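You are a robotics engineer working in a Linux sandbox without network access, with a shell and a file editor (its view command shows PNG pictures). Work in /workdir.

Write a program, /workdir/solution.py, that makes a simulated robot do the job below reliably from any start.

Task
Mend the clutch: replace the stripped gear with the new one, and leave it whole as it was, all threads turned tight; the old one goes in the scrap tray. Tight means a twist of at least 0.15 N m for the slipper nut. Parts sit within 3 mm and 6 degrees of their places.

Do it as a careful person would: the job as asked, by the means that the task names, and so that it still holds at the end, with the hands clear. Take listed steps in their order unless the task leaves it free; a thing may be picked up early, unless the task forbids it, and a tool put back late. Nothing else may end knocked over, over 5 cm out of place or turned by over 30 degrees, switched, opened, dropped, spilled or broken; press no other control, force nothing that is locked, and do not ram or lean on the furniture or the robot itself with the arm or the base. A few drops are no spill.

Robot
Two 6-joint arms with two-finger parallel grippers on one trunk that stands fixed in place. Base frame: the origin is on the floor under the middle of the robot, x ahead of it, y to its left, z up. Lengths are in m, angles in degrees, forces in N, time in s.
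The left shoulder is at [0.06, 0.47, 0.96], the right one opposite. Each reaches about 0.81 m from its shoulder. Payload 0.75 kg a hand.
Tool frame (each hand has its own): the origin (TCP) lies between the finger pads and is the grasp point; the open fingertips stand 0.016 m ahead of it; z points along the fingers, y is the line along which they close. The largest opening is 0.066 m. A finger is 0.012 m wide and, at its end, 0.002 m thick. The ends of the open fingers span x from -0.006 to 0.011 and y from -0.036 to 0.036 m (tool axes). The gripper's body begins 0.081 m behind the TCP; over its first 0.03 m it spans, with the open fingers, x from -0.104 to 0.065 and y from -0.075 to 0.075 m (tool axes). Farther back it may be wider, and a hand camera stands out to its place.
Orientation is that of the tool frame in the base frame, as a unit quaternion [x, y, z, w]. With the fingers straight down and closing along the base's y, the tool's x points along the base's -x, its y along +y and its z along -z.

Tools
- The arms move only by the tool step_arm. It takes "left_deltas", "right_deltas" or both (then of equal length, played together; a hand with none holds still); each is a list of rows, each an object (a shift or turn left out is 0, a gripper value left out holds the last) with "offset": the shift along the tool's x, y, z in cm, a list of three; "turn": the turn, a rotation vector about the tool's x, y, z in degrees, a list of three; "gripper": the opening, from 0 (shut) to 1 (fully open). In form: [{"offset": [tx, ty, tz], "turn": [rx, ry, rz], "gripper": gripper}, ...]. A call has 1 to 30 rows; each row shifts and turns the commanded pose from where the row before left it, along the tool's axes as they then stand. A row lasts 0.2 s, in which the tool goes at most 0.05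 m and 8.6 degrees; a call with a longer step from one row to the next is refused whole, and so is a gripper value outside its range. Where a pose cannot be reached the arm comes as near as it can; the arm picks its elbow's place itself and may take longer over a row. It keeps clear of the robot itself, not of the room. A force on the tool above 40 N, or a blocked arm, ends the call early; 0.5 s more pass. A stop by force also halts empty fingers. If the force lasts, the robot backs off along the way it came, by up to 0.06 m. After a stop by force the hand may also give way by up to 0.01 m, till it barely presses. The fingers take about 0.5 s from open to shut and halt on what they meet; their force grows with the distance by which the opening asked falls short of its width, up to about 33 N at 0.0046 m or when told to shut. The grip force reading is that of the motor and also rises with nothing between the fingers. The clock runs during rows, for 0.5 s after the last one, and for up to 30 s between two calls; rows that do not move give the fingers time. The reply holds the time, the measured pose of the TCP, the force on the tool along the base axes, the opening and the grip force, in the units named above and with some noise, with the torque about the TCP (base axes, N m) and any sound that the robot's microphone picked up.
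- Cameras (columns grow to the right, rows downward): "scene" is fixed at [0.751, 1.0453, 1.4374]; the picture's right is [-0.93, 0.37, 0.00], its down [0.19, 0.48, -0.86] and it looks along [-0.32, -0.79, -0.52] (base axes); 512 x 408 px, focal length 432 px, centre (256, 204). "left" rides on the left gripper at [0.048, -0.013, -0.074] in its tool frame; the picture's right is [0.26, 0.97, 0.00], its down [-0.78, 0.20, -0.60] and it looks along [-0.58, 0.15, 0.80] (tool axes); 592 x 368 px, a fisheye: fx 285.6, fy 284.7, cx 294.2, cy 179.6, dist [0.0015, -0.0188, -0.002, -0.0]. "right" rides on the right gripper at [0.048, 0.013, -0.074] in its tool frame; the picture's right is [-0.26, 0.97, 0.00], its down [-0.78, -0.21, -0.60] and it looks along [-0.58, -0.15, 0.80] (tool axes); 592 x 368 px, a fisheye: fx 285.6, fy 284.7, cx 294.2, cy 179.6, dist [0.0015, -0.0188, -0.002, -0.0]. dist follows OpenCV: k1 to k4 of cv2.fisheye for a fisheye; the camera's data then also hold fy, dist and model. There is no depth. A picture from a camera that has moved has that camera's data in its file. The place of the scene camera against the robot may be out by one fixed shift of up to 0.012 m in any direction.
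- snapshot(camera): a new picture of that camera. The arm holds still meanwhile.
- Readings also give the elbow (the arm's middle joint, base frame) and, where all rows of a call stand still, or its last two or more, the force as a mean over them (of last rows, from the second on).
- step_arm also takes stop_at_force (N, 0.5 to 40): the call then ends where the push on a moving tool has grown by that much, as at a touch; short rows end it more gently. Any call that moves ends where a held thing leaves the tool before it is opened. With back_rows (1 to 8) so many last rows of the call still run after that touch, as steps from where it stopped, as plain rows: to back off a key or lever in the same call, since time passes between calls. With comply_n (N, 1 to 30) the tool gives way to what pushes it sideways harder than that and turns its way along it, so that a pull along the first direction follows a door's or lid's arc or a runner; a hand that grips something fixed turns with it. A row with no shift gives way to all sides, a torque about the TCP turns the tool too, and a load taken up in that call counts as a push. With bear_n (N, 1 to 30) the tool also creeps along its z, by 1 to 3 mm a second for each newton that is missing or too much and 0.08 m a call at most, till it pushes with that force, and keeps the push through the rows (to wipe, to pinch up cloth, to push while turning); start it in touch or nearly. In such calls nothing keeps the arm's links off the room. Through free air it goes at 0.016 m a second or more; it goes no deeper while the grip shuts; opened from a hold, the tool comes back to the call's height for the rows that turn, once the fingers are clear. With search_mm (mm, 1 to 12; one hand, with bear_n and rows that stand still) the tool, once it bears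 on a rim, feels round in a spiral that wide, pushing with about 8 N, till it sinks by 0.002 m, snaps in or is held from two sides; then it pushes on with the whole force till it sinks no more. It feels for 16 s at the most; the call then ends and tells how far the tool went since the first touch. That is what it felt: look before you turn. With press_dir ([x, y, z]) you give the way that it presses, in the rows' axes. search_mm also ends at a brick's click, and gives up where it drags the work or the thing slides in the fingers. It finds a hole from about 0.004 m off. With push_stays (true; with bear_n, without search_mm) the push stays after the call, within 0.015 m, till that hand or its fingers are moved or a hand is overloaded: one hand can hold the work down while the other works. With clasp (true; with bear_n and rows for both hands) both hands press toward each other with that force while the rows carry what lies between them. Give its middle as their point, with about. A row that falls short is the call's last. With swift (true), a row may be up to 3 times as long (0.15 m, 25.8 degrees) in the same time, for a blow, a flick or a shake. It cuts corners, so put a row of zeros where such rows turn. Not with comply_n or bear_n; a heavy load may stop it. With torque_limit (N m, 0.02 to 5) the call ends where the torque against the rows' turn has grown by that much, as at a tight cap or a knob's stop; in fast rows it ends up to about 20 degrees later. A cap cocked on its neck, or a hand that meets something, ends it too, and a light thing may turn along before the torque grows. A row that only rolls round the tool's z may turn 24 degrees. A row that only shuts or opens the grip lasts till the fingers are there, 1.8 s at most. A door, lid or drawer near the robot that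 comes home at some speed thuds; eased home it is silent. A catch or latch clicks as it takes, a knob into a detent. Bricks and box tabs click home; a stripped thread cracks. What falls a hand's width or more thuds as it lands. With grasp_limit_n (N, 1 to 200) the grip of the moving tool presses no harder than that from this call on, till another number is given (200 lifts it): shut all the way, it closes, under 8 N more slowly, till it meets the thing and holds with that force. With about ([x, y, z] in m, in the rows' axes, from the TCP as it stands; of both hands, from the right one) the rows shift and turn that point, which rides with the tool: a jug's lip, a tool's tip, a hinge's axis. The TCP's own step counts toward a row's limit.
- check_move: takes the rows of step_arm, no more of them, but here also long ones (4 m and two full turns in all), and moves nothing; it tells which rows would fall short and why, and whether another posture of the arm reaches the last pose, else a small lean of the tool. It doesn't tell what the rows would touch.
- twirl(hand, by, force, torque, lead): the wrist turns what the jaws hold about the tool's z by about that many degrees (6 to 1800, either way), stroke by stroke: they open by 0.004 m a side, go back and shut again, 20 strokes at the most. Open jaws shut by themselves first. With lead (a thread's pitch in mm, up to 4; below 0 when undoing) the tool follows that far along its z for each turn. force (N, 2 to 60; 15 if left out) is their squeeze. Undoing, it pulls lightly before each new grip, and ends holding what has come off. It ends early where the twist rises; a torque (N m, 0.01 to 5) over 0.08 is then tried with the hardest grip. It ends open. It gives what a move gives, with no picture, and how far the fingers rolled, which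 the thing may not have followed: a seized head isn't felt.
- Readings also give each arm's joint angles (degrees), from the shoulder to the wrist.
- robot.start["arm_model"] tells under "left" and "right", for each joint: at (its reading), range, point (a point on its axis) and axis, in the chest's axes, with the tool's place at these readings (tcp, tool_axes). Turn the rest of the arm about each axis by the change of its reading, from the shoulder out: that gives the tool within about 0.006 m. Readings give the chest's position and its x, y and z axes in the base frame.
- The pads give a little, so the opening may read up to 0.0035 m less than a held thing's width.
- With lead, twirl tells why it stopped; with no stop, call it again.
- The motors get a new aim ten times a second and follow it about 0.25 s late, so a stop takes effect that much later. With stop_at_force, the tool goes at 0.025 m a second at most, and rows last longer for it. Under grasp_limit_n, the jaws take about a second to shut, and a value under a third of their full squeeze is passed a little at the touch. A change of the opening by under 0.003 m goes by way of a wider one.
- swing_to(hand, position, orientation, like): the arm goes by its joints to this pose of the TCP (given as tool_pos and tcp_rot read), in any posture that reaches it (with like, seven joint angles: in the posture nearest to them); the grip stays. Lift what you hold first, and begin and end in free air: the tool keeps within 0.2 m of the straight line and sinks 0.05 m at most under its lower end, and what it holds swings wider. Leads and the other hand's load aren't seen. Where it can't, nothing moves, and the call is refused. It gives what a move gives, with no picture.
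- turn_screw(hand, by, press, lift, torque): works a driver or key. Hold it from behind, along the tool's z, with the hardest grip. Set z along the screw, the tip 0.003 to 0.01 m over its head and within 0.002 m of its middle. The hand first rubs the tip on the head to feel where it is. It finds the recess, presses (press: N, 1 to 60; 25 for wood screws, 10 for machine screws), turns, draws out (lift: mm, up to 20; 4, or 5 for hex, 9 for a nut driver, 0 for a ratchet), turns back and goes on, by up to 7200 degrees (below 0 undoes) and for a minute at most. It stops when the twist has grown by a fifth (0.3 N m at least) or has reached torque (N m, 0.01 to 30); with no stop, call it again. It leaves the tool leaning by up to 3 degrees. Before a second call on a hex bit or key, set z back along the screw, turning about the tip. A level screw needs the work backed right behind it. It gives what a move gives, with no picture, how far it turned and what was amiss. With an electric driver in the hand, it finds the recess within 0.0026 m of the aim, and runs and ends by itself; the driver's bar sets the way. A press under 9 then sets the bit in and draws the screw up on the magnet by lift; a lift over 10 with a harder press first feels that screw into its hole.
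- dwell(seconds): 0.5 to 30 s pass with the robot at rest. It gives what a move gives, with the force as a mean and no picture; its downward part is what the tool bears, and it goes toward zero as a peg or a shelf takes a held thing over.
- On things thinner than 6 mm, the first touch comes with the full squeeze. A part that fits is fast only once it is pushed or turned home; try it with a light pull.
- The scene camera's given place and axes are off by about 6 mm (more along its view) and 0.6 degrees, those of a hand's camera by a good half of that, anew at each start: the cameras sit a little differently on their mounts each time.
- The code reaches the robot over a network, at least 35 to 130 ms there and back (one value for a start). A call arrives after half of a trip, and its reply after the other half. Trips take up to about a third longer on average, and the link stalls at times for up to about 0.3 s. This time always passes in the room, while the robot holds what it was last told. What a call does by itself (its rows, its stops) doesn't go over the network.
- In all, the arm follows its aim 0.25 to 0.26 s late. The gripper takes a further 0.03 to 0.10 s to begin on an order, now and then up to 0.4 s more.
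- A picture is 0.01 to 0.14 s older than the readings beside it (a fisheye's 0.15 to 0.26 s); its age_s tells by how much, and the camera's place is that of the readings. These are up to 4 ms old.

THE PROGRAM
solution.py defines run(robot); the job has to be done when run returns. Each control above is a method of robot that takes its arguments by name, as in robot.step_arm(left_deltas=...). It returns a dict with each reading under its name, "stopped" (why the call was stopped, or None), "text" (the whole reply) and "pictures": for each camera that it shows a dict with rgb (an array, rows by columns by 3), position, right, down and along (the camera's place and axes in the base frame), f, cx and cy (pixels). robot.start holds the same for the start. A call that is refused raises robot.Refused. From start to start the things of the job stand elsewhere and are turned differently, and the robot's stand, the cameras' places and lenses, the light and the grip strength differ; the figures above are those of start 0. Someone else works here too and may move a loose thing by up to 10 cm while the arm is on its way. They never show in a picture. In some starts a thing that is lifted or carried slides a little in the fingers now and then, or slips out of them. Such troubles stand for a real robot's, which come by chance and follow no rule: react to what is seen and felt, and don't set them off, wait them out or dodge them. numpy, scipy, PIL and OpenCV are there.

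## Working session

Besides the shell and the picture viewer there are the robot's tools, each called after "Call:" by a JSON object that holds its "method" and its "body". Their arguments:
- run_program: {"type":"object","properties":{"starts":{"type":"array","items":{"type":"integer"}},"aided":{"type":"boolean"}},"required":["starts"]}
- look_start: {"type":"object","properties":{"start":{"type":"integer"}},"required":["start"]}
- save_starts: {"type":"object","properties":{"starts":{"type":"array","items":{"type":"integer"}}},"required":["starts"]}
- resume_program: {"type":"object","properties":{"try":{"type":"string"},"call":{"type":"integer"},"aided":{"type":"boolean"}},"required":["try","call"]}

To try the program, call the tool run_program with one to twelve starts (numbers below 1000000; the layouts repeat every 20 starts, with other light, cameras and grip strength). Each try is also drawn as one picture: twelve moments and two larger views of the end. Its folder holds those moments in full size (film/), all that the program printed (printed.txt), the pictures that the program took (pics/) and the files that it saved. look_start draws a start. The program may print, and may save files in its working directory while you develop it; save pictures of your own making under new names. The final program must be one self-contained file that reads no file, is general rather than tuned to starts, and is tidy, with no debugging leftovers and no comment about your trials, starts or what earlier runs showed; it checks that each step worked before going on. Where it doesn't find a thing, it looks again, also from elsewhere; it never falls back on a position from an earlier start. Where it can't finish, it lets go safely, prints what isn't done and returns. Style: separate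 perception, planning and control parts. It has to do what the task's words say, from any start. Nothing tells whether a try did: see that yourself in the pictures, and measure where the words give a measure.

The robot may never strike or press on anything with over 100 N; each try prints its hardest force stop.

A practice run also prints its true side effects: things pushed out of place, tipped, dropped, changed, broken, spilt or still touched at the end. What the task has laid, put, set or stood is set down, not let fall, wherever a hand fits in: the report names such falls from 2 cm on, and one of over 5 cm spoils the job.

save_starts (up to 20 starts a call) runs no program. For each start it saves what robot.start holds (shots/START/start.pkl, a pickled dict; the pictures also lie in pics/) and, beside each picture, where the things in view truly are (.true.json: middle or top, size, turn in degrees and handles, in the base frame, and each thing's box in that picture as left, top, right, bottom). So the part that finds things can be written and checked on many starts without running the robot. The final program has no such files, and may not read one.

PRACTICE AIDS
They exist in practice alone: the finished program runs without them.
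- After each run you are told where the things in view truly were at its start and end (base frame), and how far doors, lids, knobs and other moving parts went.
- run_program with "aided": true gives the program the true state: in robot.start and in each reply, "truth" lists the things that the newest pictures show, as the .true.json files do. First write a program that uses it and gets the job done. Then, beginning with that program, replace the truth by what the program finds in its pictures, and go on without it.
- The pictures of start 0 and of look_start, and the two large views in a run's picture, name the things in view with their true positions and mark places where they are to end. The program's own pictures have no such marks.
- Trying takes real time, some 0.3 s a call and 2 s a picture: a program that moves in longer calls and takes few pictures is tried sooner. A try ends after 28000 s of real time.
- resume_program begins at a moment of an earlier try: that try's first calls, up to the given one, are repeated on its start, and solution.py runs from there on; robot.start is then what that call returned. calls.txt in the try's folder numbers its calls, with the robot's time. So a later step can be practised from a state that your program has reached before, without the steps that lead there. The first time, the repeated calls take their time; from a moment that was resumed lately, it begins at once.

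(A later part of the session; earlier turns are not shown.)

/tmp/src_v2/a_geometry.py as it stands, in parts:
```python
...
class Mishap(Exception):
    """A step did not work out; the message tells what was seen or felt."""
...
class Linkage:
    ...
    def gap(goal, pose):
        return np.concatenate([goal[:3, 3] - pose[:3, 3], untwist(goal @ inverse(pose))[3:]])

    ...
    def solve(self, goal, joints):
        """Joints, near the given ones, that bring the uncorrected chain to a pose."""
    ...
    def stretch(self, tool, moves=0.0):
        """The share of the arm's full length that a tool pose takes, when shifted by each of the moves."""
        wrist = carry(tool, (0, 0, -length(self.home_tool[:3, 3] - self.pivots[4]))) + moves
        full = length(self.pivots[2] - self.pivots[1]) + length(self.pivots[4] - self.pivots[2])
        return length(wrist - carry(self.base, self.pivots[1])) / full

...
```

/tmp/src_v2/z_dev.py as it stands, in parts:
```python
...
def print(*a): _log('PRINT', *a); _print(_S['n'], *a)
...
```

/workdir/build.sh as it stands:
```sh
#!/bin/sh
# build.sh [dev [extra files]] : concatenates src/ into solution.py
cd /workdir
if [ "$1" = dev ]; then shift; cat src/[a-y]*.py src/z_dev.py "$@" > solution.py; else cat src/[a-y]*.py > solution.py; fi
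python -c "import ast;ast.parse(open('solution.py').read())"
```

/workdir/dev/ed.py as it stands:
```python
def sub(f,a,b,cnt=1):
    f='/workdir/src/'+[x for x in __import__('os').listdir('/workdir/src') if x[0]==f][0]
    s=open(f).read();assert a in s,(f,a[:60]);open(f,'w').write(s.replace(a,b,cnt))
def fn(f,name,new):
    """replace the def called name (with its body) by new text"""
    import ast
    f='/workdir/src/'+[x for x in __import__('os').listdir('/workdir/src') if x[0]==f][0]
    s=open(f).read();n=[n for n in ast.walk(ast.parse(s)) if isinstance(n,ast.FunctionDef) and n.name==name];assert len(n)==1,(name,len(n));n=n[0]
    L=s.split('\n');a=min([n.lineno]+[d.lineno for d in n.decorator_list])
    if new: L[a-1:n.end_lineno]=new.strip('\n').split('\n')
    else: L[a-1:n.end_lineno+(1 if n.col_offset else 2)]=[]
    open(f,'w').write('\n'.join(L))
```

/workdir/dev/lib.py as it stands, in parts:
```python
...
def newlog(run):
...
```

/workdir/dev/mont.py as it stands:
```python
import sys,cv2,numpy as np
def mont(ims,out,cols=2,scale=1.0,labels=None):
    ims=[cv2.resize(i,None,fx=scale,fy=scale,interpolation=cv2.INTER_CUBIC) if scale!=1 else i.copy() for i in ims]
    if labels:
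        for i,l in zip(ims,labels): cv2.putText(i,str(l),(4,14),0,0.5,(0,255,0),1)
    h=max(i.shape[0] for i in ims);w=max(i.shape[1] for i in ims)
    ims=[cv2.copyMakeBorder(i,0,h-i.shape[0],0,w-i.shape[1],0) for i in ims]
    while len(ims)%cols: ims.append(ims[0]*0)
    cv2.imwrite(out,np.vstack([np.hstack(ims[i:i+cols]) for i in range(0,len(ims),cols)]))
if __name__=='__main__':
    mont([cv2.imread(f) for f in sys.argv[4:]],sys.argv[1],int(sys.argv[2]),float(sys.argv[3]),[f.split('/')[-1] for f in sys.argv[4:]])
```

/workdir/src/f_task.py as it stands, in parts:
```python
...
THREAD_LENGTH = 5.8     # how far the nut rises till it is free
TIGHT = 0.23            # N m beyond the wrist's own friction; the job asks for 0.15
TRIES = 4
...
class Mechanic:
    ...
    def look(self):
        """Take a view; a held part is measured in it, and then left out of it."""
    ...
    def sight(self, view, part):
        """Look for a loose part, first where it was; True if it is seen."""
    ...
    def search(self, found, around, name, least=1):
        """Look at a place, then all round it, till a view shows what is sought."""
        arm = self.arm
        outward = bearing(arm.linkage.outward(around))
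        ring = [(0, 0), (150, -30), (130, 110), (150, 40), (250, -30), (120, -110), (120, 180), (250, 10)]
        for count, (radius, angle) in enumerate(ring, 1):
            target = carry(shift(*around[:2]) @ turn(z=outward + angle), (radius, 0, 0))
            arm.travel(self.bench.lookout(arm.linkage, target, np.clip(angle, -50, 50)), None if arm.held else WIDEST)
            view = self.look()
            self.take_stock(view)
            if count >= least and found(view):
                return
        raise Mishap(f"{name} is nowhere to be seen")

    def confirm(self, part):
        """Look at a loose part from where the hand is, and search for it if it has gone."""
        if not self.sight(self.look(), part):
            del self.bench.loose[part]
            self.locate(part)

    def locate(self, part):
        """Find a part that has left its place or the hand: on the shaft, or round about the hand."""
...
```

Call:
{"method": "run_program", "body": {"starts": [31,40,41,43], "aided": true}}

```text
start 31: the program ran to its end; ended at 257 s after 194 calls; force stops 0; side effects: none; picture: runs/017_start31/film.png
truly, at the start (base frame, m): new gear middle [0.337, -0.047, 0.854], turned 13.0 degrees; pressure plate middle [0.368, 0.11, 0.925], turned -90.0 degrees; slipper spring middle [0.368, 0.11, 0.938], turned -90.0 degrees; slipper nut middle [0.368, 0.11, 0.958], turned -90.0 degrees; stripped gear middle [0.368, 0.11, 0.915], turned -90.0 degrees; scrap tray top [0.378, -0.176, 0.854], turned 102.0 degrees; gearbox middle [0.378, 0.11, 0.906], turned -90.0 degrees; steering wheel middle [0.566, 0.256, 1.002], turned to 0.0 degrees (shut 0.0, open 35.0); scrap tray middle [0.378, -0.176, 0.86], turned 102.0 degrees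; steering trim knob middle [0.607, 0.268, 1.043], turned to -0.0 degrees (shut -90.0, open 90.0); transmitter power switch middle [0.607, 0.317, 1.042], slid to 0.0 (shut 0.0, open 0.008); yellow-ringed spare front wheel middle [0.56, 0.15, 0.867], turned -90.0 degrees; radio transmitter middle [0.61, 0.282, 0.966], turned -90.0 degrees; throttle trigger middle [0.61, 0.309, 0.951], turned to -0.0 degrees (shut 0.0, open 24.0); truing lever middle [0.626, 0.003, 1.005], turned to -0.0 degrees (shut 0.0, open 28.0); truer arbor middle [0.633, -0.02, 0.92], turned to -0.0 degrees (shut 0.0, open 360.0)
truly, at the end (base frame, m): new gear middle [0.337, -0.047, 0.854], turned 13.0 degrees; pressure plate middle [0.368, 0.11, 0.925], turned -90.0 degrees; slipper spring middle [0.368, 0.111, 0.938], turned -90.0 degrees; spring retainer middle [0.328, 0.023, 0.854], turned -89.0 degrees; slipper nut middle [0.412, -0.019, 0.863], turned -20.0 degrees; stripped gear middle [0.368, 0.11, 0.915], turned -90.0 degrees; scrap tray top [0.378, -0.176, 0.854], turned 102.0 degrees; gearbox middle [0.378, 0.11, 0.906], turned -90.0 degrees; scrap tray middle [0.378, -0.176, 0.86], turned 102.0 degrees; truer switch middle [0.594, 0.054, 0.89], slid to 0.0 (shut 0.0, open 0.012); truing lever middle [0.626, 0.003, 1.005], turned to -0.0 degrees (shut 0.0, open 28.0); truer arbor middle [0.633, -0.02, 0.92], turned to -0.0 degrees (shut 0.0, open 360.0); yellow-ringed spare front wheel middle [0.56, 0.15, 0.867], turned -90.0 degrees; sanding block middle [0.59, -0.215, 0.865], turned 0.0 degrees; tyre truer middle [0.65, -0.02, 0.91], turned -90.0 degrees; steering wheel middle [0.566, 0.256, 1.002], turned to 0.0 degrees (shut 0.0, open 35.0)
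truly, parts that move: steering wheel turns from 0 (shut) to 35 (open) degrees: 0 at the start, 0 to 0 on the way, 0 at the end; steering trim knob turns from -90 (shut) to 90 (open) degrees: -0 at the start, -0 to -0 on the way, -0 at the end; transmitter power switch slides from 0 (shut) to 8 (open) mm: 0 at the start, 0 to 0 on the way, 0 at the end; throttle trigger turns from 0 (shut) to 24 (open) degrees: -0 at the start, -0 to -0 on the way, -0 at the end; truing lever turns from 0 (shut) to 28 (open) degrees: -0 at the start, -0 to -0 on the way, -0 at the end; truer arbor turns from 0 (shut) to 360 (open) degrees: -0 at the start, -0 to -0 on the way, -0 at the end; truer switch slides from 0 (shut) to 12 (open) mm: 0 at the start, 0 to 0 on the way, 0 at the end
173 DROP slipper nut 50 251 (array([  44., -129.,   13.]), 90)
^^^^^^^^^^^^^^^^^^^^^^^^^^^^^^^^^^^^^^^^
  File "solution.py", line 1013, in move
    travel, short = self.glide(goal, pace, pause, opening=opening)
                    ~~~~~~~~~~^^^^^^^^^^^^^^^^^^^^^^^^^^^^^^^^^^^^
  File "solution.py", line 1592, in _g
    try: return _glide(a, goal, *r, **k)
                ~~~~~~^^^^^^^^^^^^^^^^^^
  File "solution.py", line 991, in glide
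    first = self.linkage.solve(self.command, self.joints)
  File "solution.py", line 184, in solve
    raise Mishap(f"a pose is beyond the {self.side} arm's reach")
<run_path>.Mishap: a pose is beyond the left arm's reach

start 40: the program ran to its end; ended at 337 s after 263 calls; force stops 0; side effects: slip gear worn was dropped, not set down; picture: runs/017_start40/film.png
truly, at the start (base frame, m): new gear middle [0.405, -0.009, 0.854], turned 28.0 degrees; pressure plate middle [0.318, 0.16, 0.925], turned -90.0 degrees; slipper spring middle [0.318, 0.16, 0.938], turned -90.0 degrees; spring retainer middle [0.318, 0.16, 0.949], turned -90.0 degrees; slipper nut middle [0.318, 0.16, 0.958], turned -90.0 degrees; stripped gear middle [0.318, 0.16, 0.915], turned -90.0 degrees; scrap tray top [0.288, -0.122, 0.854], turned -76.0 degrees; scrap tray middle [0.288, -0.122, 0.86], turned -76.0 degrees; gearbox middle [0.328, 0.16, 0.906], turned -90.0 degrees; steering wheel middle [0.516, 0.306, 1.002], turned to 0.0 degrees (shut 0.0, open 35.0); truing lever middle [0.576, 0.053, 1.005], turned to -0.0 degrees (shut 0.0, open 28.0); steering trim knob middle [0.557, 0.318, 1.043], turned to -0.0 degrees (shut -90.0, open 90.0); transmitter power switch middle [0.557, 0.367, 1.042], slid to 0.0 (shut 0.0, open 0.008); truer arbor middle [0.583, 0.03, 0.92], turned to -0.0 degrees (shut 0.0, open 360.0); truer switch middle [0.544, 0.104, 0.89], slid to 0.0 (shut 0.0, open 0.012); radio transmitter middle [0.56, 0.332, 0.966], turned -90.0 degrees
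truly, at the end (base frame, m): new gear middle [0.405, -0.009, 0.854], turned 28.0 degrees; pressure plate middle [0.216, 0.201, 0.856], turned -71.0 degrees; slipper spring middle [0.341, 0.085, 0.857], turned 117.0 degrees; spring retainer middle [0.413, 0.24, 0.854], turned -84.0 degrees; slipper nut middle [0.263, 0.159, 0.855], turned -147.0 degrees; stripped gear middle [0.24, 0.163, 0.861], turned -130.0 degrees; scrap tray top [0.288, -0.122, 0.854], turned -76.0 degrees; steering wheel middle [0.516, 0.306, 1.002], turned to 0.0 degrees (shut 0.0, open 35.0); transmitter power switch middle [0.557, 0.367, 1.042], slid to 0.0 (shut 0.0, open 0.008); steering trim knob middle [0.557, 0.318, 1.043], turned to -0.0 degrees (shut -90.0, open 90.0); clutch leaflet middle [0.335, 0.569, 0.983], turned -92.0 degrees; gearbox middle [0.328, 0.16, 0.906], turned -90.0 degrees; radio transmitter middle [0.56, 0.332, 0.966], turned -90.0 degrees; throttle trigger middle [0.56, 0.359, 0.951], turned to -0.0 degrees (shut 0.0, open 24.0); scrap tray middle [0.288, -0.122, 0.86], turned -76.0 degrees; yellow-ringed spare front wheel middle [0.51, 0.2, 0.867], turned -90.0 degrees
truly, parts that move: steering wheel turns from 0 (shut) to 35 (open) degrees: 0 at the start, 0 to 0 on the way, 0 at the end; truing lever turns from 0 (shut) to 28 (open) degrees: -0 at the start, -0 to -0 on the way, -0 at the end; steering trim knob turns from -90 (shut) to 90 (open) degrees: -0 at the start, -0 to -0 on the way, -0 at the end; transmitter power switch slides from 0 (shut) to 8 (open) mm: 0 at the start, 0 to 0 on the way, 0 at the end; truer arbor turns from 0 (shut) to 360 (open) degrees: -0 at the start, -0 to -0 on the way, -0 at the end; truer switch slides from 0 (shut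) to 12 (open) mm: 0 at the start, 0 to 0 on the way, 0 at the end; throttle trigger turns from 0 (shut) to 24 (open) degrees: -0 at the start, -0 to -0 on the way, -0 at the end
141 DROP slipper nut 0 71 (array([-55.,   0.,   5.]), 180)
165 DROP spring retainer 120 43 (array([95., 80.,  4.]), 0)
202 DROP spring 50 283 (array([ 23., -75.,   7.]), 180)
231 DROP pressure plate 50 128 (array([-18.,  30.,  66.]), 63)
260 DROP stripped gear 0 26 (array([-78.,   3.,  11.]), 164)

start 41: the program ran to its end; ended at 210 s after 149 calls; force stops 0; side effects: none; picture: runs/017_start41/film.png
truly, at the start (base frame, m): new gear middle [0.387, 0.051, 0.854], turned 90.0 degrees; pressure plate middle [0.418, 0.16, 0.925], turned -90.0 degrees; slipper spring middle [0.418, 0.16, 0.938], turned -90.0 degrees; spring retainer middle [0.418, 0.16, 0.949], turned -90.0 degrees; slipper nut middle [0.418, 0.16, 0.958], turned -90.0 degrees; stripped gear middle [0.418, 0.16, 0.915], turned -90.0 degrees; scrap tray top [0.463, -0.088, 0.854], turned -56.0 degrees; gearbox middle [0.428, 0.16, 0.906], turned -90.0 degrees; steering wheel middle [0.616, 0.306, 1.002], turned to 0.0 degrees (shut 0.0, open 35.0); steering trim knob middle [0.657, 0.318, 1.043], turned to -0.0 degrees (shut -90.0, open 90.0); scrap tray middle [0.463, -0.088, 0.86], turned -56.0 degrees; transmitter power switch middle [0.657, 0.367, 1.042], slid to 0.0 (shut 0.0, open 0.008); radio transmitter middle [0.66, 0.332, 0.966], turned -90.0 degrees; throttle trigger middle [0.66, 0.359, 0.951], turned to -0.0 degrees (shut 0.0, open 24.0); yellow-ringed spare front wheel middle [0.61, 0.2, 0.867], turned -90.0 degrees; truer switch middle [0.644, 0.104, 0.89], slid to 0.0 (shut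 0.0, open 0.012)
truly, at the end (base frame, m): new gear middle [0.387, 0.051, 0.854], turned 90.0 degrees; pressure plate middle [0.418, 0.16, 0.925], turned -90.0 degrees; slipper spring middle [0.418, 0.16, 0.938], turned -90.0 degrees; spring retainer middle [0.418, 0.16, 0.949], turned -90.0 degrees; slipper nut middle [0.397, 0.068, 0.863], turned -44.0 degrees; stripped gear middle [0.418, 0.16, 0.915], turned -90.0 degrees; scrap tray top [0.463, -0.088, 0.854], turned -56.0 degrees; gearbox middle [0.428, 0.16, 0.906], turned -90.0 degrees; scrap tray middle [0.463, -0.088, 0.86], turned -56.0 degrees; truing lever middle [0.676, 0.053, 1.005], turned to -0.0 degrees (shut 0.0, open 28.0); truer switch middle [0.644, 0.104, 0.89], slid to 0.0 (shut 0.0, open 0.012); truer arbor middle [0.683, 0.03, 0.92], turned to -0.0 degrees (shut 0.0, open 360.0); yellow-ringed spare front wheel middle [0.61, 0.2, 0.867], turned -90.0 degrees; tyre truer middle [0.7, 0.03, 0.91], turned -90.0 degrees; sanding block middle [0.64, -0.165, 0.865], turned 0.0 degrees; steering wheel middle [0.616, 0.306, 1.002], turned to 0.0 degrees (shut 0.0, open 35.0)
truly, parts that move: steering wheel turns from 0 (shut) to 35 (open) degrees: 0 at the start, 0 to 0 on the way, 0 at the end; steering trim knob turns from -90 (shut) to 90 (open) degrees: -0 at the start, -0 to -0 on the way, -0 at the end; transmitter power switch slides from 0 (shut) to 8 (open) mm: 0 at the start, 0 to 0 on the way, 0 at the end; throttle trigger turns from 0 (shut) to 24 (open) degrees: -0 at the start, -0 to -0 on the way, -0 at the end; truer switch slides from 0 (shut) to 12 (open) mm: 0 at the start, 0 to 0 on the way, 0 at the end; truing lever turns from 0 (shut) to 28 (open) degrees: -0 at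 the start, -0 to -0 on the way, -0 at the end; truer arbor turns from 0 (shut) to 360 (open) degrees: -0 at the start, -0 to -0 on the way, -0 at the end
^^^^^^^^^^^^^^^^^^^^^^^^^^^^^^^^^^^^^^^^
  File "solution.py", line 1013, in move
    travel, short = self.glide(goal, pace, pause, opening=opening)
                    ~~~~~~~~~~^^^^^^^^^^^^^^^^^^^^^^^^^^^^^^^^^^^^
  File "solution.py", line 1592, in _g
    try: return _glide(a, goal, *r, **k)
                ~~~~~~^^^^^^^^^^^^^^^^^^
  File "solution.py", line 991, in glide
    first = self.linkage.solve(self.command, self.joints)
  File "solution.py", line 184, in solve
    raise Mishap(f"a pose is beyond the {self.side} arm's reach")
<run_path>.Mishap: a pose is beyond the left arm's reach

start 43: the program ran to its end; ended at 291 s after 229 calls; force stops 0; side effects: slip retainer on the floor; slip spring is still touched; picture: runs/017_start43/film.png
truly, at the start (base frame, m): new gear middle [0.452, -0.084, 0.854], turned -144.0 degrees; pressure plate middle [0.368, 0.11, 0.925], turned -90.0 degrees; slipper spring middle [0.368, 0.11, 0.938], turned -90.0 degrees; spring retainer middle [0.368, 0.11, 0.949], turned -90.0 degrees; slipper nut middle [0.368, 0.11, 0.958], turned -90.0 degrees; stripped gear middle [0.368, 0.11, 0.915], turned -90.0 degrees; scrap tray top [0.324, -0.151, 0.854], turned -92.0 degrees; scrap tray middle [0.324, -0.151, 0.86], turned -92.0 degrees; gearbox middle [0.378, 0.11, 0.906], turned -90.0 degrees; clutch leaflet middle [0.387, 0.512, 0.983], turned -92.0 degrees; pack C connector middle [0.556, 0.689, 0.879], turned to -0.0 degrees (shut 0.0, open 40.0); battery pack middle [0.556, 0.703, 0.869], turned -90.0 degrees; truing lever middle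 [0.626, 0.003, 1.005], turned to -0.0 degrees (shut 0.0, open 28.0); truer arbor middle [0.633, -0.02, 0.92], turned to -0.0 degrees (shut 0.0, open 360.0); pliers handle middle [0.289, 1.092, 0.858], turned to 0.0 degrees (shut 0.0, open 32.0); sanding block middle [0.59, -0.215, 0.865], turned 0.0 degrees
truly, at the end (base frame, m): new gear middle [0.452, -0.084, 0.854], turned -144.0 degrees; pressure plate middle [0.368, 0.11, 0.925], turned -90.0 degrees; slipper spring middle [0.36, 0.111, 0.982], turned -90.0 degrees; slipper nut middle [0.462, 0.186, 0.855], turned -40.0 degrees; stripped gear middle [0.368, 0.11, 0.915], turned -90.0 degrees; scrap tray top [0.324, -0.151, 0.854], turned -92.0 degrees; gearbox middle [0.378, 0.11, 0.906], turned -90.0 degrees; yellow-ringed spare front wheel middle [0.56, 0.15, 0.867], turned -90.0 degrees; truing lever middle [0.626, 0.003, 1.005], turned to -0.0 degrees (shut 0.0, open 28.0); scrap tray middle [0.324, -0.151, 0.86], turned -92.0 degrees; radio transmitter middle [0.61, 0.282, 0.966], turned -90.0 degrees; truer arbor middle [0.633, -0.02, 0.92], turned to -0.0 degrees (shut 0.0, open 360.0); tyre truer middle [0.65, -0.02, 0.91], turned -90.0 degrees; clutch leaflet middle [0.387, 0.512, 0.983], turned -92.0 degrees; white-ringed spare front wheel middle [0.75, 0.16, 0.867], turned -90.0 degrees; sanding block middle [0.59, -0.215, 0.865], turned 0.0 degrees
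truly, parts that move: pack C connector turns from 0 (shut) to 40 (open) degrees: -0 at the start, -0 to -0 on the way, -0 at the end; truing lever turns from 0 (shut) to 28 (open) degrees: -0 at the start, -0 to -0 on the way, -0 at the end; truer arbor turns from 0 (shut) to 360 (open) degrees: -0 at the start, -0 to -0 on the way, -0 at the end; pliers handle turns from 0 (shut) to 32 (open) degrees: 0 at the start, 0 to 0 on the way, 0 at the end; steering wheel turns from 0 (shut) to 35 (open) degrees: 0 at the start, 0 to 0 on the way, 0 at the end; transmitter power switch slides from 0 (shut) to 8 (open) mm: 0 at the start, 0 to 0 on the way, 0 at the end; throttle trigger turns from 0 (shut) to 24 (open) degrees: -0 at the start, -0 to -0 on the way, -0 at the end; truer switch slides from 0 (shut) to 12 (open) mm: 0 at the start, 0 to 0 on the way, 0 at the end
174 DROP slipper nut 25 330 (array([94., 76.,  5.]), 0)
203 DROP spring retainer 0 103 (array([-165.,  -20., -841.]), 90)
^^^^^^^^^^^^^^^^
  File "solution.py", line 1592, in _g
    try: return _glide(a, goal, *r, **k)
                ~~~~~~^^^^^^^^^^^^^^^^^^
  File "solution.py", line 989, in glide
    target = self.linkage.joints_for(goal, self.joints)
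  File "solution.py", line 188, in joints_for
    return self.solve(inverse(self.base) @ tool, near + self.offsets) - self.offsets
           ~~~~~~~~~~^^^^^^^^^^^^^^^^^^^^^^^^^^^^^^^^^^^^^^^^^^^^^^^^
  File "solution.py", line 184, in solve
    raise Mishap(f"a pose is beyond the {self.side} arm's reach")
<run_path>.Mishap: a pose is beyond the left arm's reach
```

```bash
cd /workdir && cat > /tmp/t.py <<'E'
import sys; sys.path.insert(0,'/workdir/dev')
from lib import *
for r in ('017_start31','017_start41','017_start43'):
    L=newlog(r);K=L['K']['left'];K.offsets,K.mount,K.base=L['cal']['left']
    for c in L['calls'][-3:]:
        print(c['n'],c['where'],c['q'],'stretch %.3f'%K.stretch(c['goal']),c['goal'][:3,3],K.gap(c['goal'],c['tool']))
print(K.limits.T,K.pivots,K.axes,K.home_tool[:3,3],sep='\n')
E
python /tmp/t.py
```

```text
190  [49.68 21.03 73.31  2.26 83.2  37.97] stretch 0.856 [360.15 114.3  145.29] [-1.02  0.16  0.21  0.15  0.07 -0.1 ]
192  [58.68 34.85 48.54  1.88 94.46 46.62] stretch 0.946 [332.36  25.7  155.1 ] [ 0.46  0.26 -0.7  -0.2   0.07  0.22]
194  [ 63.27  52.98  14.72   1.67 109.76  52.05] stretch 0.979 [301.5   -5.24 177.47] [-10.85  21.41  21.4    0.    -0.     0.  ]
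145  [43.21 23.46 70.27 -5.03 86.73 32.64] stretch 0.869 [405.16 146.71 145.03] [-1.11  0.47  1.24  0.03 -0.07 -0.28]
147  [ 51.8   39.42  40.82  -5.39 100.41  41.02] stretch 0.966 [391.74  52.87 154.88] [ 0.68 -0.57 -1.85 -0.32  0.06 -0.09]
149  [ 54.38  52.36  15.83  -5.77 112.01  42.25] stretch 0.977 [373.42  38.9  173.18] [-12.33  17.    13.66   0.    -0.    -0.  ]
227 take_from_shaft/feel [49.61 25.2  67.27 -2.25 89.12 41.23] stretch 0.881 [373.37 103.16 145.82] [-0.44 -0.07  1.33 -0.14  0.01 -0.06]
228  [50.39 23.59 69.9  -2.3  88.   42.46] stretch 0.869 [363.48 104.97 144.82] [-1.07  0.47  0.63 -0.09  0.11 -0.51]
229  [50.39 23.59 69.9  -2.3  88.   42.46] stretch 1.027 [416.    18.05 154.99] [ 51.45 -86.44  10.8   -0.09   0.11  -0.57]
[[-175. -104.    2. -175. -105. -175.]
 [ 175.   70.  178.  175.  126.  175.]]
[[  60.   469.9  912. ]
 [  60.   469.9  960.1]
 [ 100.9  520.4 1259. ]
 [ 226.2  675.  1278.6]
 [ 288.8  752.4 1288.4]
 [ 287.9  751.9 1183.7]]
[[ 0.    0.   -1.  ]
 [-0.78  0.63  0.  ]
 [-0.78  0.63  0.  ]
 [-0.63 -0.77 -0.1 ]
 [-0.78  0.63  0.  ]
 [ 0.01  0.    1.  ]]
[ 287.2  751.4 1088.7]
```

```bash
cd /workdir && cat > /tmp/e.py <<'E'
import sys; sys.path.insert(0,'/workdir/dev')
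from ed import *
sub('e','first = self.linkage.solve(self.command, self.joints)','first = self.joints + self.bias')
fn('f','confirm','''
    def confirm(self, part):
        """Look at a loose part from where the hand is."""
        if not self.sight(self.look(), part):
            self.bench.mistaken.append((part, self.bench.loose.pop(part)[:3, 3]))
            raise Mishap(f"the {part.name} is not seen where it was")
''')
sub('f','''        raise Mishap(f"{name} is nowhere to be seen")

    def confirm''','''        self.bench.mistaken.clear()
        raise Mishap(f"{name} is nowhere to be seen")

    def confirm''')
sub('f','TIGHT = 0.23 ','TIGHT = 0.25 ')
E
python /tmp/e.py; ./build.sh dev
```

```text
(no output)
```

Call:
{"method": "run_program", "body": {"starts": [44,45,46,47,48,49,50,51,58,59,61,63], "aided": true}}

```text
start 44: the program ran to its end; ended at 944 s after 855 calls; force stops 0; side effects: none; picture: runs/018_start44/film.png
truly, at the start (base frame, m): new gear middle [0.474, 0.022, 0.854], turned 133.0 degrees; pressure plate middle [0.368, 0.21, 0.925], turned -90.0 degrees; slipper spring middle [0.368, 0.21, 0.938], turned -90.0 degrees; spring retainer middle [0.368, 0.21, 0.949], turned -90.0 degrees; slipper nut middle [0.368, 0.21, 0.958], turned -90.0 degrees; stripped gear middle [0.368, 0.21, 0.915], turned -90.0 degrees; scrap tray top [0.338, -0.051, 0.854], turned 113.0 degrees; scrap tray middle [0.338, -0.051, 0.86], turned 113.0 degrees; steering wheel middle [0.566, 0.356, 1.002], turned to 0.0 degrees (shut 0.0, open 35.0); steering trim knob middle [0.607, 0.368, 1.043], turned to -0.0 degrees (shut -90.0, open 90.0); transmitter power switch middle [0.607, 0.417, 1.042], slid to 0.0 (shut 0.0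, open 0.008); gearbox middle [0.378, 0.21, 0.906], turned -90.0 degrees; radio transmitter middle [0.61, 0.382, 0.966], turned -90.0 degrees; truing lever middle [0.626, 0.103, 1.005], turned to -0.0 degrees (shut 0.0, open 28.0); clutch leaflet middle [0.397, 0.636, 0.983], turned -86.0 degrees; yellow-ringed spare front wheel middle [0.56, 0.25, 0.867], turned -90.0 degrees
truly, at the end (base frame, m): new gear middle [0.368, 0.21, 0.915], turned 170.0 degrees; pressure plate middle [0.368, 0.21, 0.925], turned -91.0 degrees; slipper spring middle [0.368, 0.21, 0.938], turned -93.0 degrees; slipper nut middle [0.368, 0.21, 0.958], turned -66.0 degrees; stripped gear middle [0.338, -0.048, 0.858], turned -77.0 degrees; gearbox middle [0.378, 0.21, 0.906], turned -90.0 degrees; steering trim knob middle [0.607, 0.368, 1.043], turned to -0.0 degrees (shut -90.0, open 90.0); clutch leaflet middle [0.397, 0.636, 0.983], turned -86.0 degrees; radio transmitter middle [0.61, 0.382, 0.966], turned -90.0 degrees; yellow-ringed spare front wheel middle [0.56, 0.25, 0.867], turned -90.0 degrees; scrap tray middle [0.338, -0.051, 0.86], turned 113.0 degrees
truly, parts that move: steering wheel turns from 0 (shut) to 35 (open) degrees: 0 at the start, 0 to 0 on the way, 0 at the end; steering trim knob turns from -90 (shut) to 90 (open) degrees: -0 at the start, -0 to -0 on the way, -0 at the end; transmitter power switch slides from 0 (shut) to 8 (open) mm: 0 at the start, 0 to 0 on the way, 0 at the end; truing lever turns from 0 (shut) to 28 (open) degrees: -0 at the start, -0 to -0 on the way, -0 at the end; truer arbor turns from 0 (shut) to 360 (open) degrees: -0 at the start, -0 to -0 on the way, -0 at the end; truer switch slides from 0 (shut) to 12 (open) mm: 0 at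 the start, 0 to 0 on the way, 0 at the end; throttle trigger turns from 0 (shut) to 24 (open) degrees: -0 at the start, -0 to -0 on the way, -0 at the end
855 The clutch is mended.

start 45: the program ran to its end; ended at 196 s after 111 calls; force stops 0; side effects: none; picture: runs/018_start45/film.png
truly, at the start (base frame, m): new gear middle [0.391, 0.044, 0.854], turned 175.0 degrees; pressure plate middle [0.318, 0.16, 0.925], turned -90.0 degrees; slipper spring middle [0.318, 0.16, 0.938], turned -90.0 degrees; spring retainer middle [0.318, 0.16, 0.949], turned -90.0 degrees; slipper nut middle [0.318, 0.16, 0.958], turned -90.0 degrees; stripped gear middle [0.318, 0.16, 0.915], turned -90.0 degrees; scrap tray top [0.286, -0.135, 0.854], turned -112.0 degrees; steering wheel middle [0.516, 0.306, 1.002], turned to 0.0 degrees (shut 0.0, open 35.0); steering trim knob middle [0.557, 0.318, 1.043], turned to -0.0 degrees (shut -90.0, open 90.0); transmitter power switch middle [0.557, 0.367, 1.042], slid to 0.0 (shut 0.0, open 0.008); scrap tray middle [0.286, -0.135, 0.86], turned -112.0 degrees; gearbox middle [0.328, 0.16, 0.906], turned -90.0 degrees; radio transmitter middle [0.56, 0.332, 0.966], turned -90.0 degrees; throttle trigger middle [0.56, 0.359, 0.951], turned to -0.0 degrees (shut 0.0, open 24.0); yellow-ringed spare front wheel middle [0.51, 0.2, 0.867], turned -90.0 degrees; truing lever middle [0.576, 0.053, 1.005], turned to -0.0 degrees (shut 0.0, open 28.0)
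truly, at the end (base frame, m): new gear middle [0.391, 0.044, 0.854], turned 175.0 degrees; pressure plate middle [0.318, 0.16, 0.925], turned -90.0 degrees; slipper nut middle [0.318, 0.16, 0.958], turned -90.0 degrees; stripped gear middle [0.318, 0.16, 0.915], turned -90.0 degrees; scrap tray top [0.286, -0.135, 0.854], turned -112.0 degrees; steering wheel middle [0.516, 0.306, 1.002], turned to 0.0 degrees (shut 0.0, open 35.0); steering trim knob middle [0.557, 0.318, 1.043], turned to -0.0 degrees (shut -90.0, open 90.0); clutch leaflet middle [0.339, 0.606, 0.983], turned -85.0 degrees; gearbox middle [0.328, 0.16, 0.906], turned -90.0 degrees; radio transmitter middle [0.56, 0.332, 0.966], turned -90.0 degrees; scrap tray middle [0.286, -0.135, 0.86], turned -112.0 degrees; yellow-ringed spare front wheel middle [0.51, 0.2, 0.867], turned -90.0 degrees
truly, parts that move: steering wheel turns from 0 (shut) to 35 (open) degrees: 0 at the start, 0 to 0 on the way, 0 at the end; steering trim knob turns from -90 (shut) to 90 (open) degrees: -0 at the start, -0 to -0 on the way, -0 at the end; transmitter power switch slides from 0 (shut) to 8 (open) mm: 0 at the start, 0 to 0 on the way, 0 at the end; throttle trigger turns from 0 (shut) to 24 (open) degrees: -0 at the start, -0 to -0 on the way, -0 at the end; truing lever turns from 0 (shut) to 28 (open) degrees: -0 at the start, -0 to -0 on the way, -0 at the end; truer arbor turns from 0 (shut) to 360 (open) degrees: -0 at the start, -0 to -0 on the way, -0 at the end; truer switch slides from 0 (shut) to 12 (open) mm: 0 at the start, 0 to 0 on the way, 0 at the end; top tool cabinet drawer slides from 0 (shut) to 375 (open) mm: 0 at the start, 0 to 0 on the way, 0 at the end
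29 Setback: the right camera's views of the gearbox do not agree.
55 Setback: the right camera's views of the gearbox do not agree.
82 Setback: the right camera's views of the gearbox do not agree.
108 Setback: the right camera's views of the gearbox do not agree.
111 Not done: find the gearbox, the new gear and the scrap tray; unscrew the slipper nut; put the slipper nut on the bench; put the spring retainer on the bench; put the spring on the bench; put the pressure plate on the bench; put the stripped gear in the scrap tray; put the new gear on the shaft; put the pressure plate on the shaft; put the spring on the shaft; put the spring retainer on the shaft; put the slipper nut on the shaft; tighten the slipper nut.

start 46: the program ran to its end; ended at 986 s after 900 calls; force stops 0; side effects: none; picture: runs/018_start46/film.png
truly, at the start (base frame, m): new gear middle [0.333, 0.019, 0.854], turned 29.0 degrees; pressure plate middle [0.318, 0.16, 0.925], turned -90.0 degrees; slipper spring middle [0.318, 0.16, 0.938], turned -90.0 degrees; slipper nut middle [0.318, 0.16, 0.958], turned -90.0 degrees; stripped gear middle [0.318, 0.16, 0.915], turned -90.0 degrees; scrap tray top [0.409, -0.101, 0.854], turned -75.0 degrees; steering wheel middle [0.516, 0.306, 1.002], turned to 0.0 degrees (shut 0.0, open 35.0); steering trim knob middle [0.557, 0.318, 1.043], turned to -0.0 degrees (shut -90.0, open 90.0); transmitter power switch middle [0.557, 0.367, 1.042], slid to 0.0 (shut 0.0, open 0.008); gearbox middle [0.328, 0.16, 0.906], turned -90.0 degrees; radio transmitter middle [0.56, 0.332, 0.966], turned -90.0 degrees; clutch leaflet middle [0.343, 0.561, 0.983], turned -95.0 degrees; yellow-ringed spare front wheel middle [0.51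, 0.2, 0.867], turned -90.0 degrees; truing lever middle [0.576, 0.053, 1.005], turned to -0.0 degrees (shut 0.0, open 28.0)
truly, at the end (base frame, m): new gear middle [0.317, 0.161, 0.915], turned 79.0 degrees; pressure plate middle [0.317, 0.161, 0.925], turned -79.0 degrees; slipper spring middle [0.317, 0.161, 0.938], turned -92.0 degrees; slipper nut middle [0.317, 0.161, 0.958], turned -61.0 degrees; stripped gear middle [0.409, -0.099, 0.858], turned -160.0 degrees; scrap tray top [0.41, -0.1, 0.854], turned -75.0 degrees; steering wheel middle [0.516, 0.306, 1.002], turned to 0.0 degrees (shut 0.0, open 35.0); clutch leaflet middle [0.343, 0.561, 0.983], turned -95.0 degrees; gearbox middle [0.327, 0.161, 0.906], turned -91.0 degrees; radio transmitter middle [0.56, 0.332, 0.966], turned -90.0 degrees; yellow-ringed spare front wheel middle [0.51, 0.2, 0.867], turned -90.0 degrees; scrap tray middle [0.41, -0.1, 0.86], turned -75.0 degrees
truly, parts that move: steering wheel turns from 0 (shut) to 35 (open) degrees: 0 at the start, 0 to 0 on the way, 0 at the end; steering trim knob turns from -90 (shut) to 90 (open) degrees: -0 at the start, -0 to -0 on the way, -0 at the end; transmitter power switch slides from 0 (shut) to 8 (open) mm: 0 at the start, 0 to 0 on the way, 0 at the end; truing lever turns from 0 (shut) to 28 (open) degrees: -0 at the start, -0 to -0 on the way, -0 at the end; truer arbor turns from 0 (shut) to 360 (open) degrees: -0 at the start, -0 to -0 on the way, -0 at the end; truer switch slides from 0 (shut) to 12 (open) mm: 0 at the start, 0 to 0 on the way, 0 at the end; throttle trigger turns from 0 (shut) to 24 (open) degrees: -0 at the start, -0 to -0 on the way, -0 at the end
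302 Setback: the stripped gear has left the fingers.
900 The clutch is mended.

start 47: the program ran to its end; ended at 1044 s after 998 calls; force stops 0; side effects: none; picture: runs/018_start47/film.png
truly, at the start (base frame, m): new gear middle [0.54, 0.129, 0.854], turned -168.0 degrees; pressure plate middle [0.418, 0.21, 0.925], turned -90.0 degrees; slipper spring middle [0.418, 0.21, 0.938], turned -90.0 degrees; slipper nut middle [0.418, 0.21, 0.958], turned -90.0 degrees; stripped gear middle [0.418, 0.21, 0.915], turned -90.0 degrees; scrap tray top [0.495, -0.007, 0.854], turned 38.0 degrees; steering wheel middle [0.616, 0.356, 1.002], turned to 0.0 degrees (shut 0.0, open 35.0); gearbox middle [0.428, 0.21, 0.906], turned -90.0 degrees; steering trim knob middle [0.657, 0.368, 1.043], turned to -0.0 degrees (shut -90.0, open 90.0); transmitter power switch middle [0.657, 0.417, 1.042], slid to 0.0 (shut 0.0, open 0.008); radio transmitter middle [0.66, 0.382, 0.966], turned -90.0 degrees; yellow-ringed spare front wheel middle [0.61, 0.25, 0.867], turned -90.0 degrees; truing lever middle [0.676, 0.103, 1.005], turned to -0.0 degrees (shut 0.0, open 28.0); clutch leaflet middle [0.458, 0.673, 0.983], turned -90.0 degrees; scrap tray middle [0.495, -0.007, 0.86], turned 38.0 degrees; truer arbor middle [0.683, 0.08, 0.92], turned to -0.0 degrees (shut 0.0, open 360.0)
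truly, at the end (base frame, m): new gear middle [0.418, 0.21, 0.915], turned -123.0 degrees; pressure plate middle [0.418, 0.21, 0.925], turned -78.0 degrees; slipper spring middle [0.417, 0.21, 0.938], turned -92.0 degrees; slipper nut middle [0.418, 0.21, 0.958], turned -175.0 degrees; stripped gear middle [0.494, -0.005, 0.858], turned -102.0 degrees; scrap tray top [0.495, -0.007, 0.854], turned 38.0 degrees; gearbox middle [0.428, 0.21, 0.906], turned -90.0 degrees; steering wheel middle [0.616, 0.356, 1.002], turned to 0.0 degrees (shut 0.0, open 35.0); steering trim knob middle [0.657, 0.368, 1.043], turned to -0.0 degrees (shut -90.0, open 90.0)
truly, parts that move: steering wheel turns from 0 (shut) to 35 (open) degrees: 0 at the start, 0 to 0 on the way, 0 at the end; steering trim knob turns from -90 (shut) to 90 (open) degrees: -0 at the start, -0 to -0 on the way, -0 at the end; transmitter power switch slides from 0 (shut) to 8 (open) mm: 0 at the start, 0 to 0 on the way, 0 at the end; truing lever turns from 0 (shut) to 28 (open) degrees: -0 at the start, -0 to -0 on the way, -0 at the end; truer arbor turns from 0 (shut) to 360 (open) degrees: -0 at the start, -0 to -0 on the way, -0 at the end; truer switch slides from 0 (shut) to 12 (open) mm: 0 at the start, 0 to 0 on the way, 0 at the end; throttle trigger turns from 0 (shut) to 24 (open) degrees: -0 at the start, -0 to -0 on the way, -0 at the end
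998 The clutch is mended.

start 48: the program ran to its end; ended at 1113 s after 986 calls; force stops 0; side effects: none; picture: runs/018_start48/film.png
truly, at the start (base frame, m): new gear middle [0.438, 0.015, 0.854], turned -136.0 degrees; pressure plate middle [0.318, 0.11, 0.925], turned -90.0 degrees; slipper spring middle [0.318, 0.11, 0.938], turned -90.0 degrees; spring retainer middle [0.318, 0.11, 0.949], turned -90.0 degrees; slipper nut middle [0.318, 0.11, 0.958], turned -90.0 degrees; stripped gear middle [0.318, 0.11, 0.915], turned -90.0 degrees; scrap tray top [0.415, -0.173, 0.854], turned -93.0 degrees; steering wheel middle [0.516, 0.256, 1.002], turned to 0.0 degrees (shut 0.0, open 35.0); steering trim knob middle [0.557, 0.268, 1.043], turned to -0.0 degrees (shut -90.0, open 90.0); transmitter power switch middle [0.557, 0.317, 1.042], slid to 0.0 (shut 0.0, open 0.008); radio transmitter middle [0.56, 0.282, 0.966], turned -90.0 degrees; gearbox middle [0.328, 0.11, 0.906], turned -90.0 degrees; throttle trigger middle [0.56, 0.309, 0.951], turned to -0.0 degrees (shut 0.0, open 24.0); scrap tray middle [0.415, -0.173, 0.86], turned -93.0 degrees; yellow-ringed spare front wheel middle [0.51, 0.15, 0.867], turned -90.0 degrees; clutch leaflet middle [0.336, 0.506, 0.983], turned -95.0 degrees
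truly, at the end (base frame, m): new gear middle [0.317, 0.111, 0.915], turned -98.0 degrees; pressure plate middle [0.317, 0.111, 0.925], turned -102.0 degrees; slipper spring middle [0.316, 0.111, 0.938], turned -93.0 degrees; slipper nut middle [0.317, 0.111, 0.958], turned -60.0 degrees; stripped gear middle [0.413, -0.172, 0.858], turned -81.0 degrees; scrap tray top [0.415, -0.173, 0.854], turned -93.0 degrees; clutch leaflet middle [0.336, 0.506, 0.983], turned -95.0 degrees; steering wheel middle [0.516, 0.256, 1.002], turned to 0.0 degrees (shut 0.0, open 35.0); steering trim knob middle [0.557, 0.268, 1.043], turned to -0.0 degrees (shut -90.0, open 90.0); throttle trigger middle [0.56, 0.309, 0.951], turned to -0.0 degrees (shut 0.0, open 24.0); radio transmitter middle [0.56, 0.282, 0.966], turned -90.0 degrees; gearbox middle [0.327, 0.11, 0.906], turned -91.0 degrees; scrap tray middle [0.415, -0.173, 0.86], turned -93.0 degrees; sanding block middle [0.54, -0.215, 0.865], turned 0.0 degrees; yellow-ringed spare front wheel middle [0.51, 0.15, 0.867], turned -90.0 degrees
truly, parts that move: steering wheel turns from 0 (shut) to 35 (open) degrees: 0 at the start, 0 to 0 on the way, 0 at the end; steering trim knob turns from -90 (shut) to 90 (open) degrees: -0 at the start, -0 to -0 on the way, -0 at the end; transmitter power switch slides from 0 (shut) to 8 (open) mm: 0 at the start, 0 to 0 on the way, 0 at the end; throttle trigger turns from 0 (shut) to 24 (open) degrees: -0 at the start, -0 to -0 on the way, -0 at the end; truing lever turns from 0 (shut) to 28 (open) degrees: -0 at the start, -0 to -0 on the way, -0 at the end; truer arbor turns from 0 (shut) to 360 (open) degrees: -0 at the start, -0 to -0 on the way, -0 at the end; truer switch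 slides from 0 (shut) to 12 (open) mm: 0 at the start, 0 to 0 on the way, 0 at the end
986 The clutch is mended.

start 49: the program ran to its end; ended at 1181 s after 1099 calls; force stops 0; side effects: none; picture: runs/018_start49/film.png
truly, at the start (base frame, m): new gear middle [0.447, -0.033, 0.854], turned -15.0 degrees; pressure plate middle [0.318, 0.06, 0.925], turned -90.0 degrees; slipper spring middle [0.318, 0.06, 0.938], turned -90.0 degrees; spring retainer middle [0.318, 0.06, 0.949], turned -90.0 degrees; slipper nut middle [0.318, 0.06, 0.958], turned -90.0 degrees; stripped gear middle [0.318, 0.06, 0.915], turned -90.0 degrees; scrap tray top [0.296, -0.202, 0.854], turned -33.0 degrees; gearbox middle [0.328, 0.06, 0.906], turned -90.0 degrees; scrap tray middle [0.296, -0.202, 0.86], turned -33.0 degrees; steering wheel middle [0.516, 0.206, 1.002], turned to 0.0 degrees (shut 0.0, open 35.0); steering trim knob middle [0.557, 0.218, 1.043], turned to -0.0 degrees (shut -90.0, open 90.0); yellow-ringed spare front wheel middle [0.51, 0.1, 0.867], turned -90.0 degrees; truing lever middle [0.576, -0.047, 1.005], turned to -0.0 degrees (shut 0.0, open 28.0); transmitter power switch middle [0.557, 0.267, 1.042], slid to 0.0 (shut 0.0, open 0.008); truer switch middle [0.544, 0.004, 0.89], slid to 0.0 (shut 0.0, open 0.012); radio transmitter middle [0.56, 0.232, 0.966], turned -90.0 degrees
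truly, at the end (base frame, m): new gear middle [0.318, 0.061, 0.915], turned 131.0 degrees; pressure plate middle [0.317, 0.061, 0.925], turned -100.0 degrees; slipper spring middle [0.317, 0.061, 0.938], turned -95.0 degrees; spring retainer middle [0.317, 0.061, 0.949], turned -92.0 degrees; slipper nut middle [0.317, 0.061, 0.958], turned -68.0 degrees; stripped gear middle [0.295, -0.201, 0.858], turned -155.0 degrees; scrap tray top [0.296, -0.201, 0.854], turned -33.0 degrees; clutch leaflet middle [0.341, 0.548, 0.983], turned -85.0 degrees; scrap tray middle [0.296, -0.201, 0.86], turned -33.0 degrees; steering wheel middle [0.516, 0.206, 1.002], turned to 0.0 degrees (shut 0.0, open 35.0); steering trim knob middle [0.557, 0.218, 1.043], turned to -0.0 degrees (shut -90.0, open 90.0); throttle trigger middle [0.56, 0.259, 0.951], turned to -0.0 degrees (shut 0.0, open 24.0); radio transmitter middle [0.56, 0.232, 0.966], turned -90.0 degrees; sanding block middle [0.54, -0.265, 0.865], turned 0.0 degrees; gearbox middle [0.327, 0.061, 0.906], turned -90.0 degrees
truly, parts that move: steering wheel turns from 0 (shut) to 35 (open) degrees: 0 at the start, 0 to 0 on the way, 0 at the end; steering trim knob turns from -90 (shut) to 90 (open) degrees: -0 at the start, -0 to -0 on the way, -0 at the end; truing lever turns from 0 (shut) to 28 (open) degrees: -0 at the start, -0 to -0 on the way, -0 at the end; transmitter power switch slides from 0 (shut) to 8 (open) mm: 0 at the start, 0 to 0 on the way, 0 at the end; truer switch slides from 0 (shut) to 12 (open) mm: 0 at the start, 0 to 0 on the way, 0 at the end; truer arbor turns from 0 (shut) to 360 (open) degrees: -0 at the start, -0 to -0 on the way, -0 at the end; throttle trigger turns from 0 (shut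) to 24 (open) degrees: -0 at the start, -0 to -0 on the way, -0 at the end
1099 The clutch is mended.

start 50: the program ran to its end; ended at 898 s after 767 calls; force stops 0; side effects: none; picture: runs/018_start50/film.png
truly, at the start (base frame, m): new gear middle [0.494, -0.09, 0.854], turned 29.0 degrees; pressure plate middle [0.368, 0.11, 0.925], turned -90.0 degrees; slipper nut middle [0.368, 0.11, 0.958], turned -90.0 degrees; stripped gear middle [0.368, 0.11, 0.915], turned -90.0 degrees; scrap tray top [0.376, -0.13, 0.854], turned 100.0 degrees; gearbox middle [0.378, 0.11, 0.906], turned -90.0 degrees; scrap tray middle [0.376, -0.13, 0.86], turned 100.0 degrees; steering wheel middle [0.566, 0.256, 1.002], turned to 0.0 degrees (shut 0.0, open 35.0); steering trim knob middle [0.607, 0.268, 1.043], turned to -0.0 degrees (shut -90.0, open 90.0); transmitter power switch middle [0.607, 0.317, 1.042], slid to 0.0 (shut 0.0, open 0.008); yellow-ringed spare front wheel middle [0.56, 0.15, 0.867], turned -90.0 degrees; radio transmitter middle [0.61, 0.282, 0.966], turned -90.0 degrees; throttle trigger middle [0.61, 0.309, 0.951], turned to -0.0 degrees (shut 0.0, open 24.0); truing lever middle [0.626, 0.003, 1.005], turned to -0.0 degrees (shut 0.0, open 28.0); clutch leaflet middle [0.409, 0.495, 0.983], turned -93.0 degrees; truer arbor middle [0.633, -0.02, 0.92], turned to -0.0 degrees (shut 0.0, open 360.0)
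truly, at the end (base frame, m): new gear middle [0.368, 0.11, 0.915], turned -146.0 degrees; pressure plate middle [0.367, 0.11, 0.925], turned -91.0 degrees; slipper spring middle [0.48, 0.165, 0.867], turned -118.0 degrees; spring retainer middle [0.484, 0.104, 0.854], turned -167.0 degrees; slipper nut middle [0.481, 0.167, 0.855], turned -66.0 degrees; stripped gear middle [0.374, -0.129, 0.858], turned -115.0 degrees; scrap tray top [0.376, -0.13, 0.854], turned 100.0 degrees; clutch leaflet middle [0.409, 0.497, 0.983], turned -92.0 degrees; steering wheel middle [0.566, 0.259, 1.002], turned to -0.6 degrees (shut 0.0, open 35.0); steering trim knob middle [0.607, 0.27, 1.043], turned to 0.0 degrees (shut -90.0, open 90.0); gearbox middle [0.377, 0.11, 0.906], turned -90.0 degrees; scrap tray middle [0.376, -0.13, 0.86], turned 100.0 degrees; throttle trigger middle [0.611, 0.312, 0.951], turned to -0.0 degrees (shut 0.0, open 24.0); radio transmitter middle [0.611, 0.284, 0.966], turned -91.0 degrees
truly, parts that move: steering wheel turns from 0 (shut) to 35 (open) degrees: 0 at the start, -0.6 to 0.6 on the way, -0.6 at the end; steering trim knob turns from -90 (shut) to 90 (open) degrees: -0 at the start, -0 to -0 on the way, 0 at the end; transmitter power switch slides from 0 (shut) to 8 (open) mm: 0 at the start, 0 to 0 on the way, 0 at the end; throttle trigger turns from 0 (shut) to 24 (open) degrees: -0 at the start, -0 to -0 on the way, -0 at the end; truing lever turns from 0 (shut) to 28 (open) degrees: -0 at the start, -0 to -0 on the way, -0 at the end; truer arbor turns from 0 (shut) to 360 (open) degrees: -0 at the start, -0 to -0 on the way, -0 at the end; truer switch slides from 0 (shut) to 12 (open) mm: 0 at the start, 0 to 0 on the way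, 0 at the end
265 Setback: the left hand stays 3.7 mm off its goal.
514 Setback: the left hand stays 1.1 mm off its goal.
713 Setback: the fingers closed to 24 mm, which is not the spring's width.
729 Setback: the fingers closed to 24 mm, which is not the spring's width.
742 Setback: the fingers closed to 24 mm, which is not the spring's width.
764 Setback: the fingers closed to 24 mm, which is not the spring's width.
767 Not done: put the spring on the shaft; put the spring retainer on the shaft; put the slipper nut on the shaft; tighten the slipper nut.

start 51: the program ran to its end; ended at 1215 s after 1034 calls; force stops 0; side effects: none; picture: runs/018_start51/film.png
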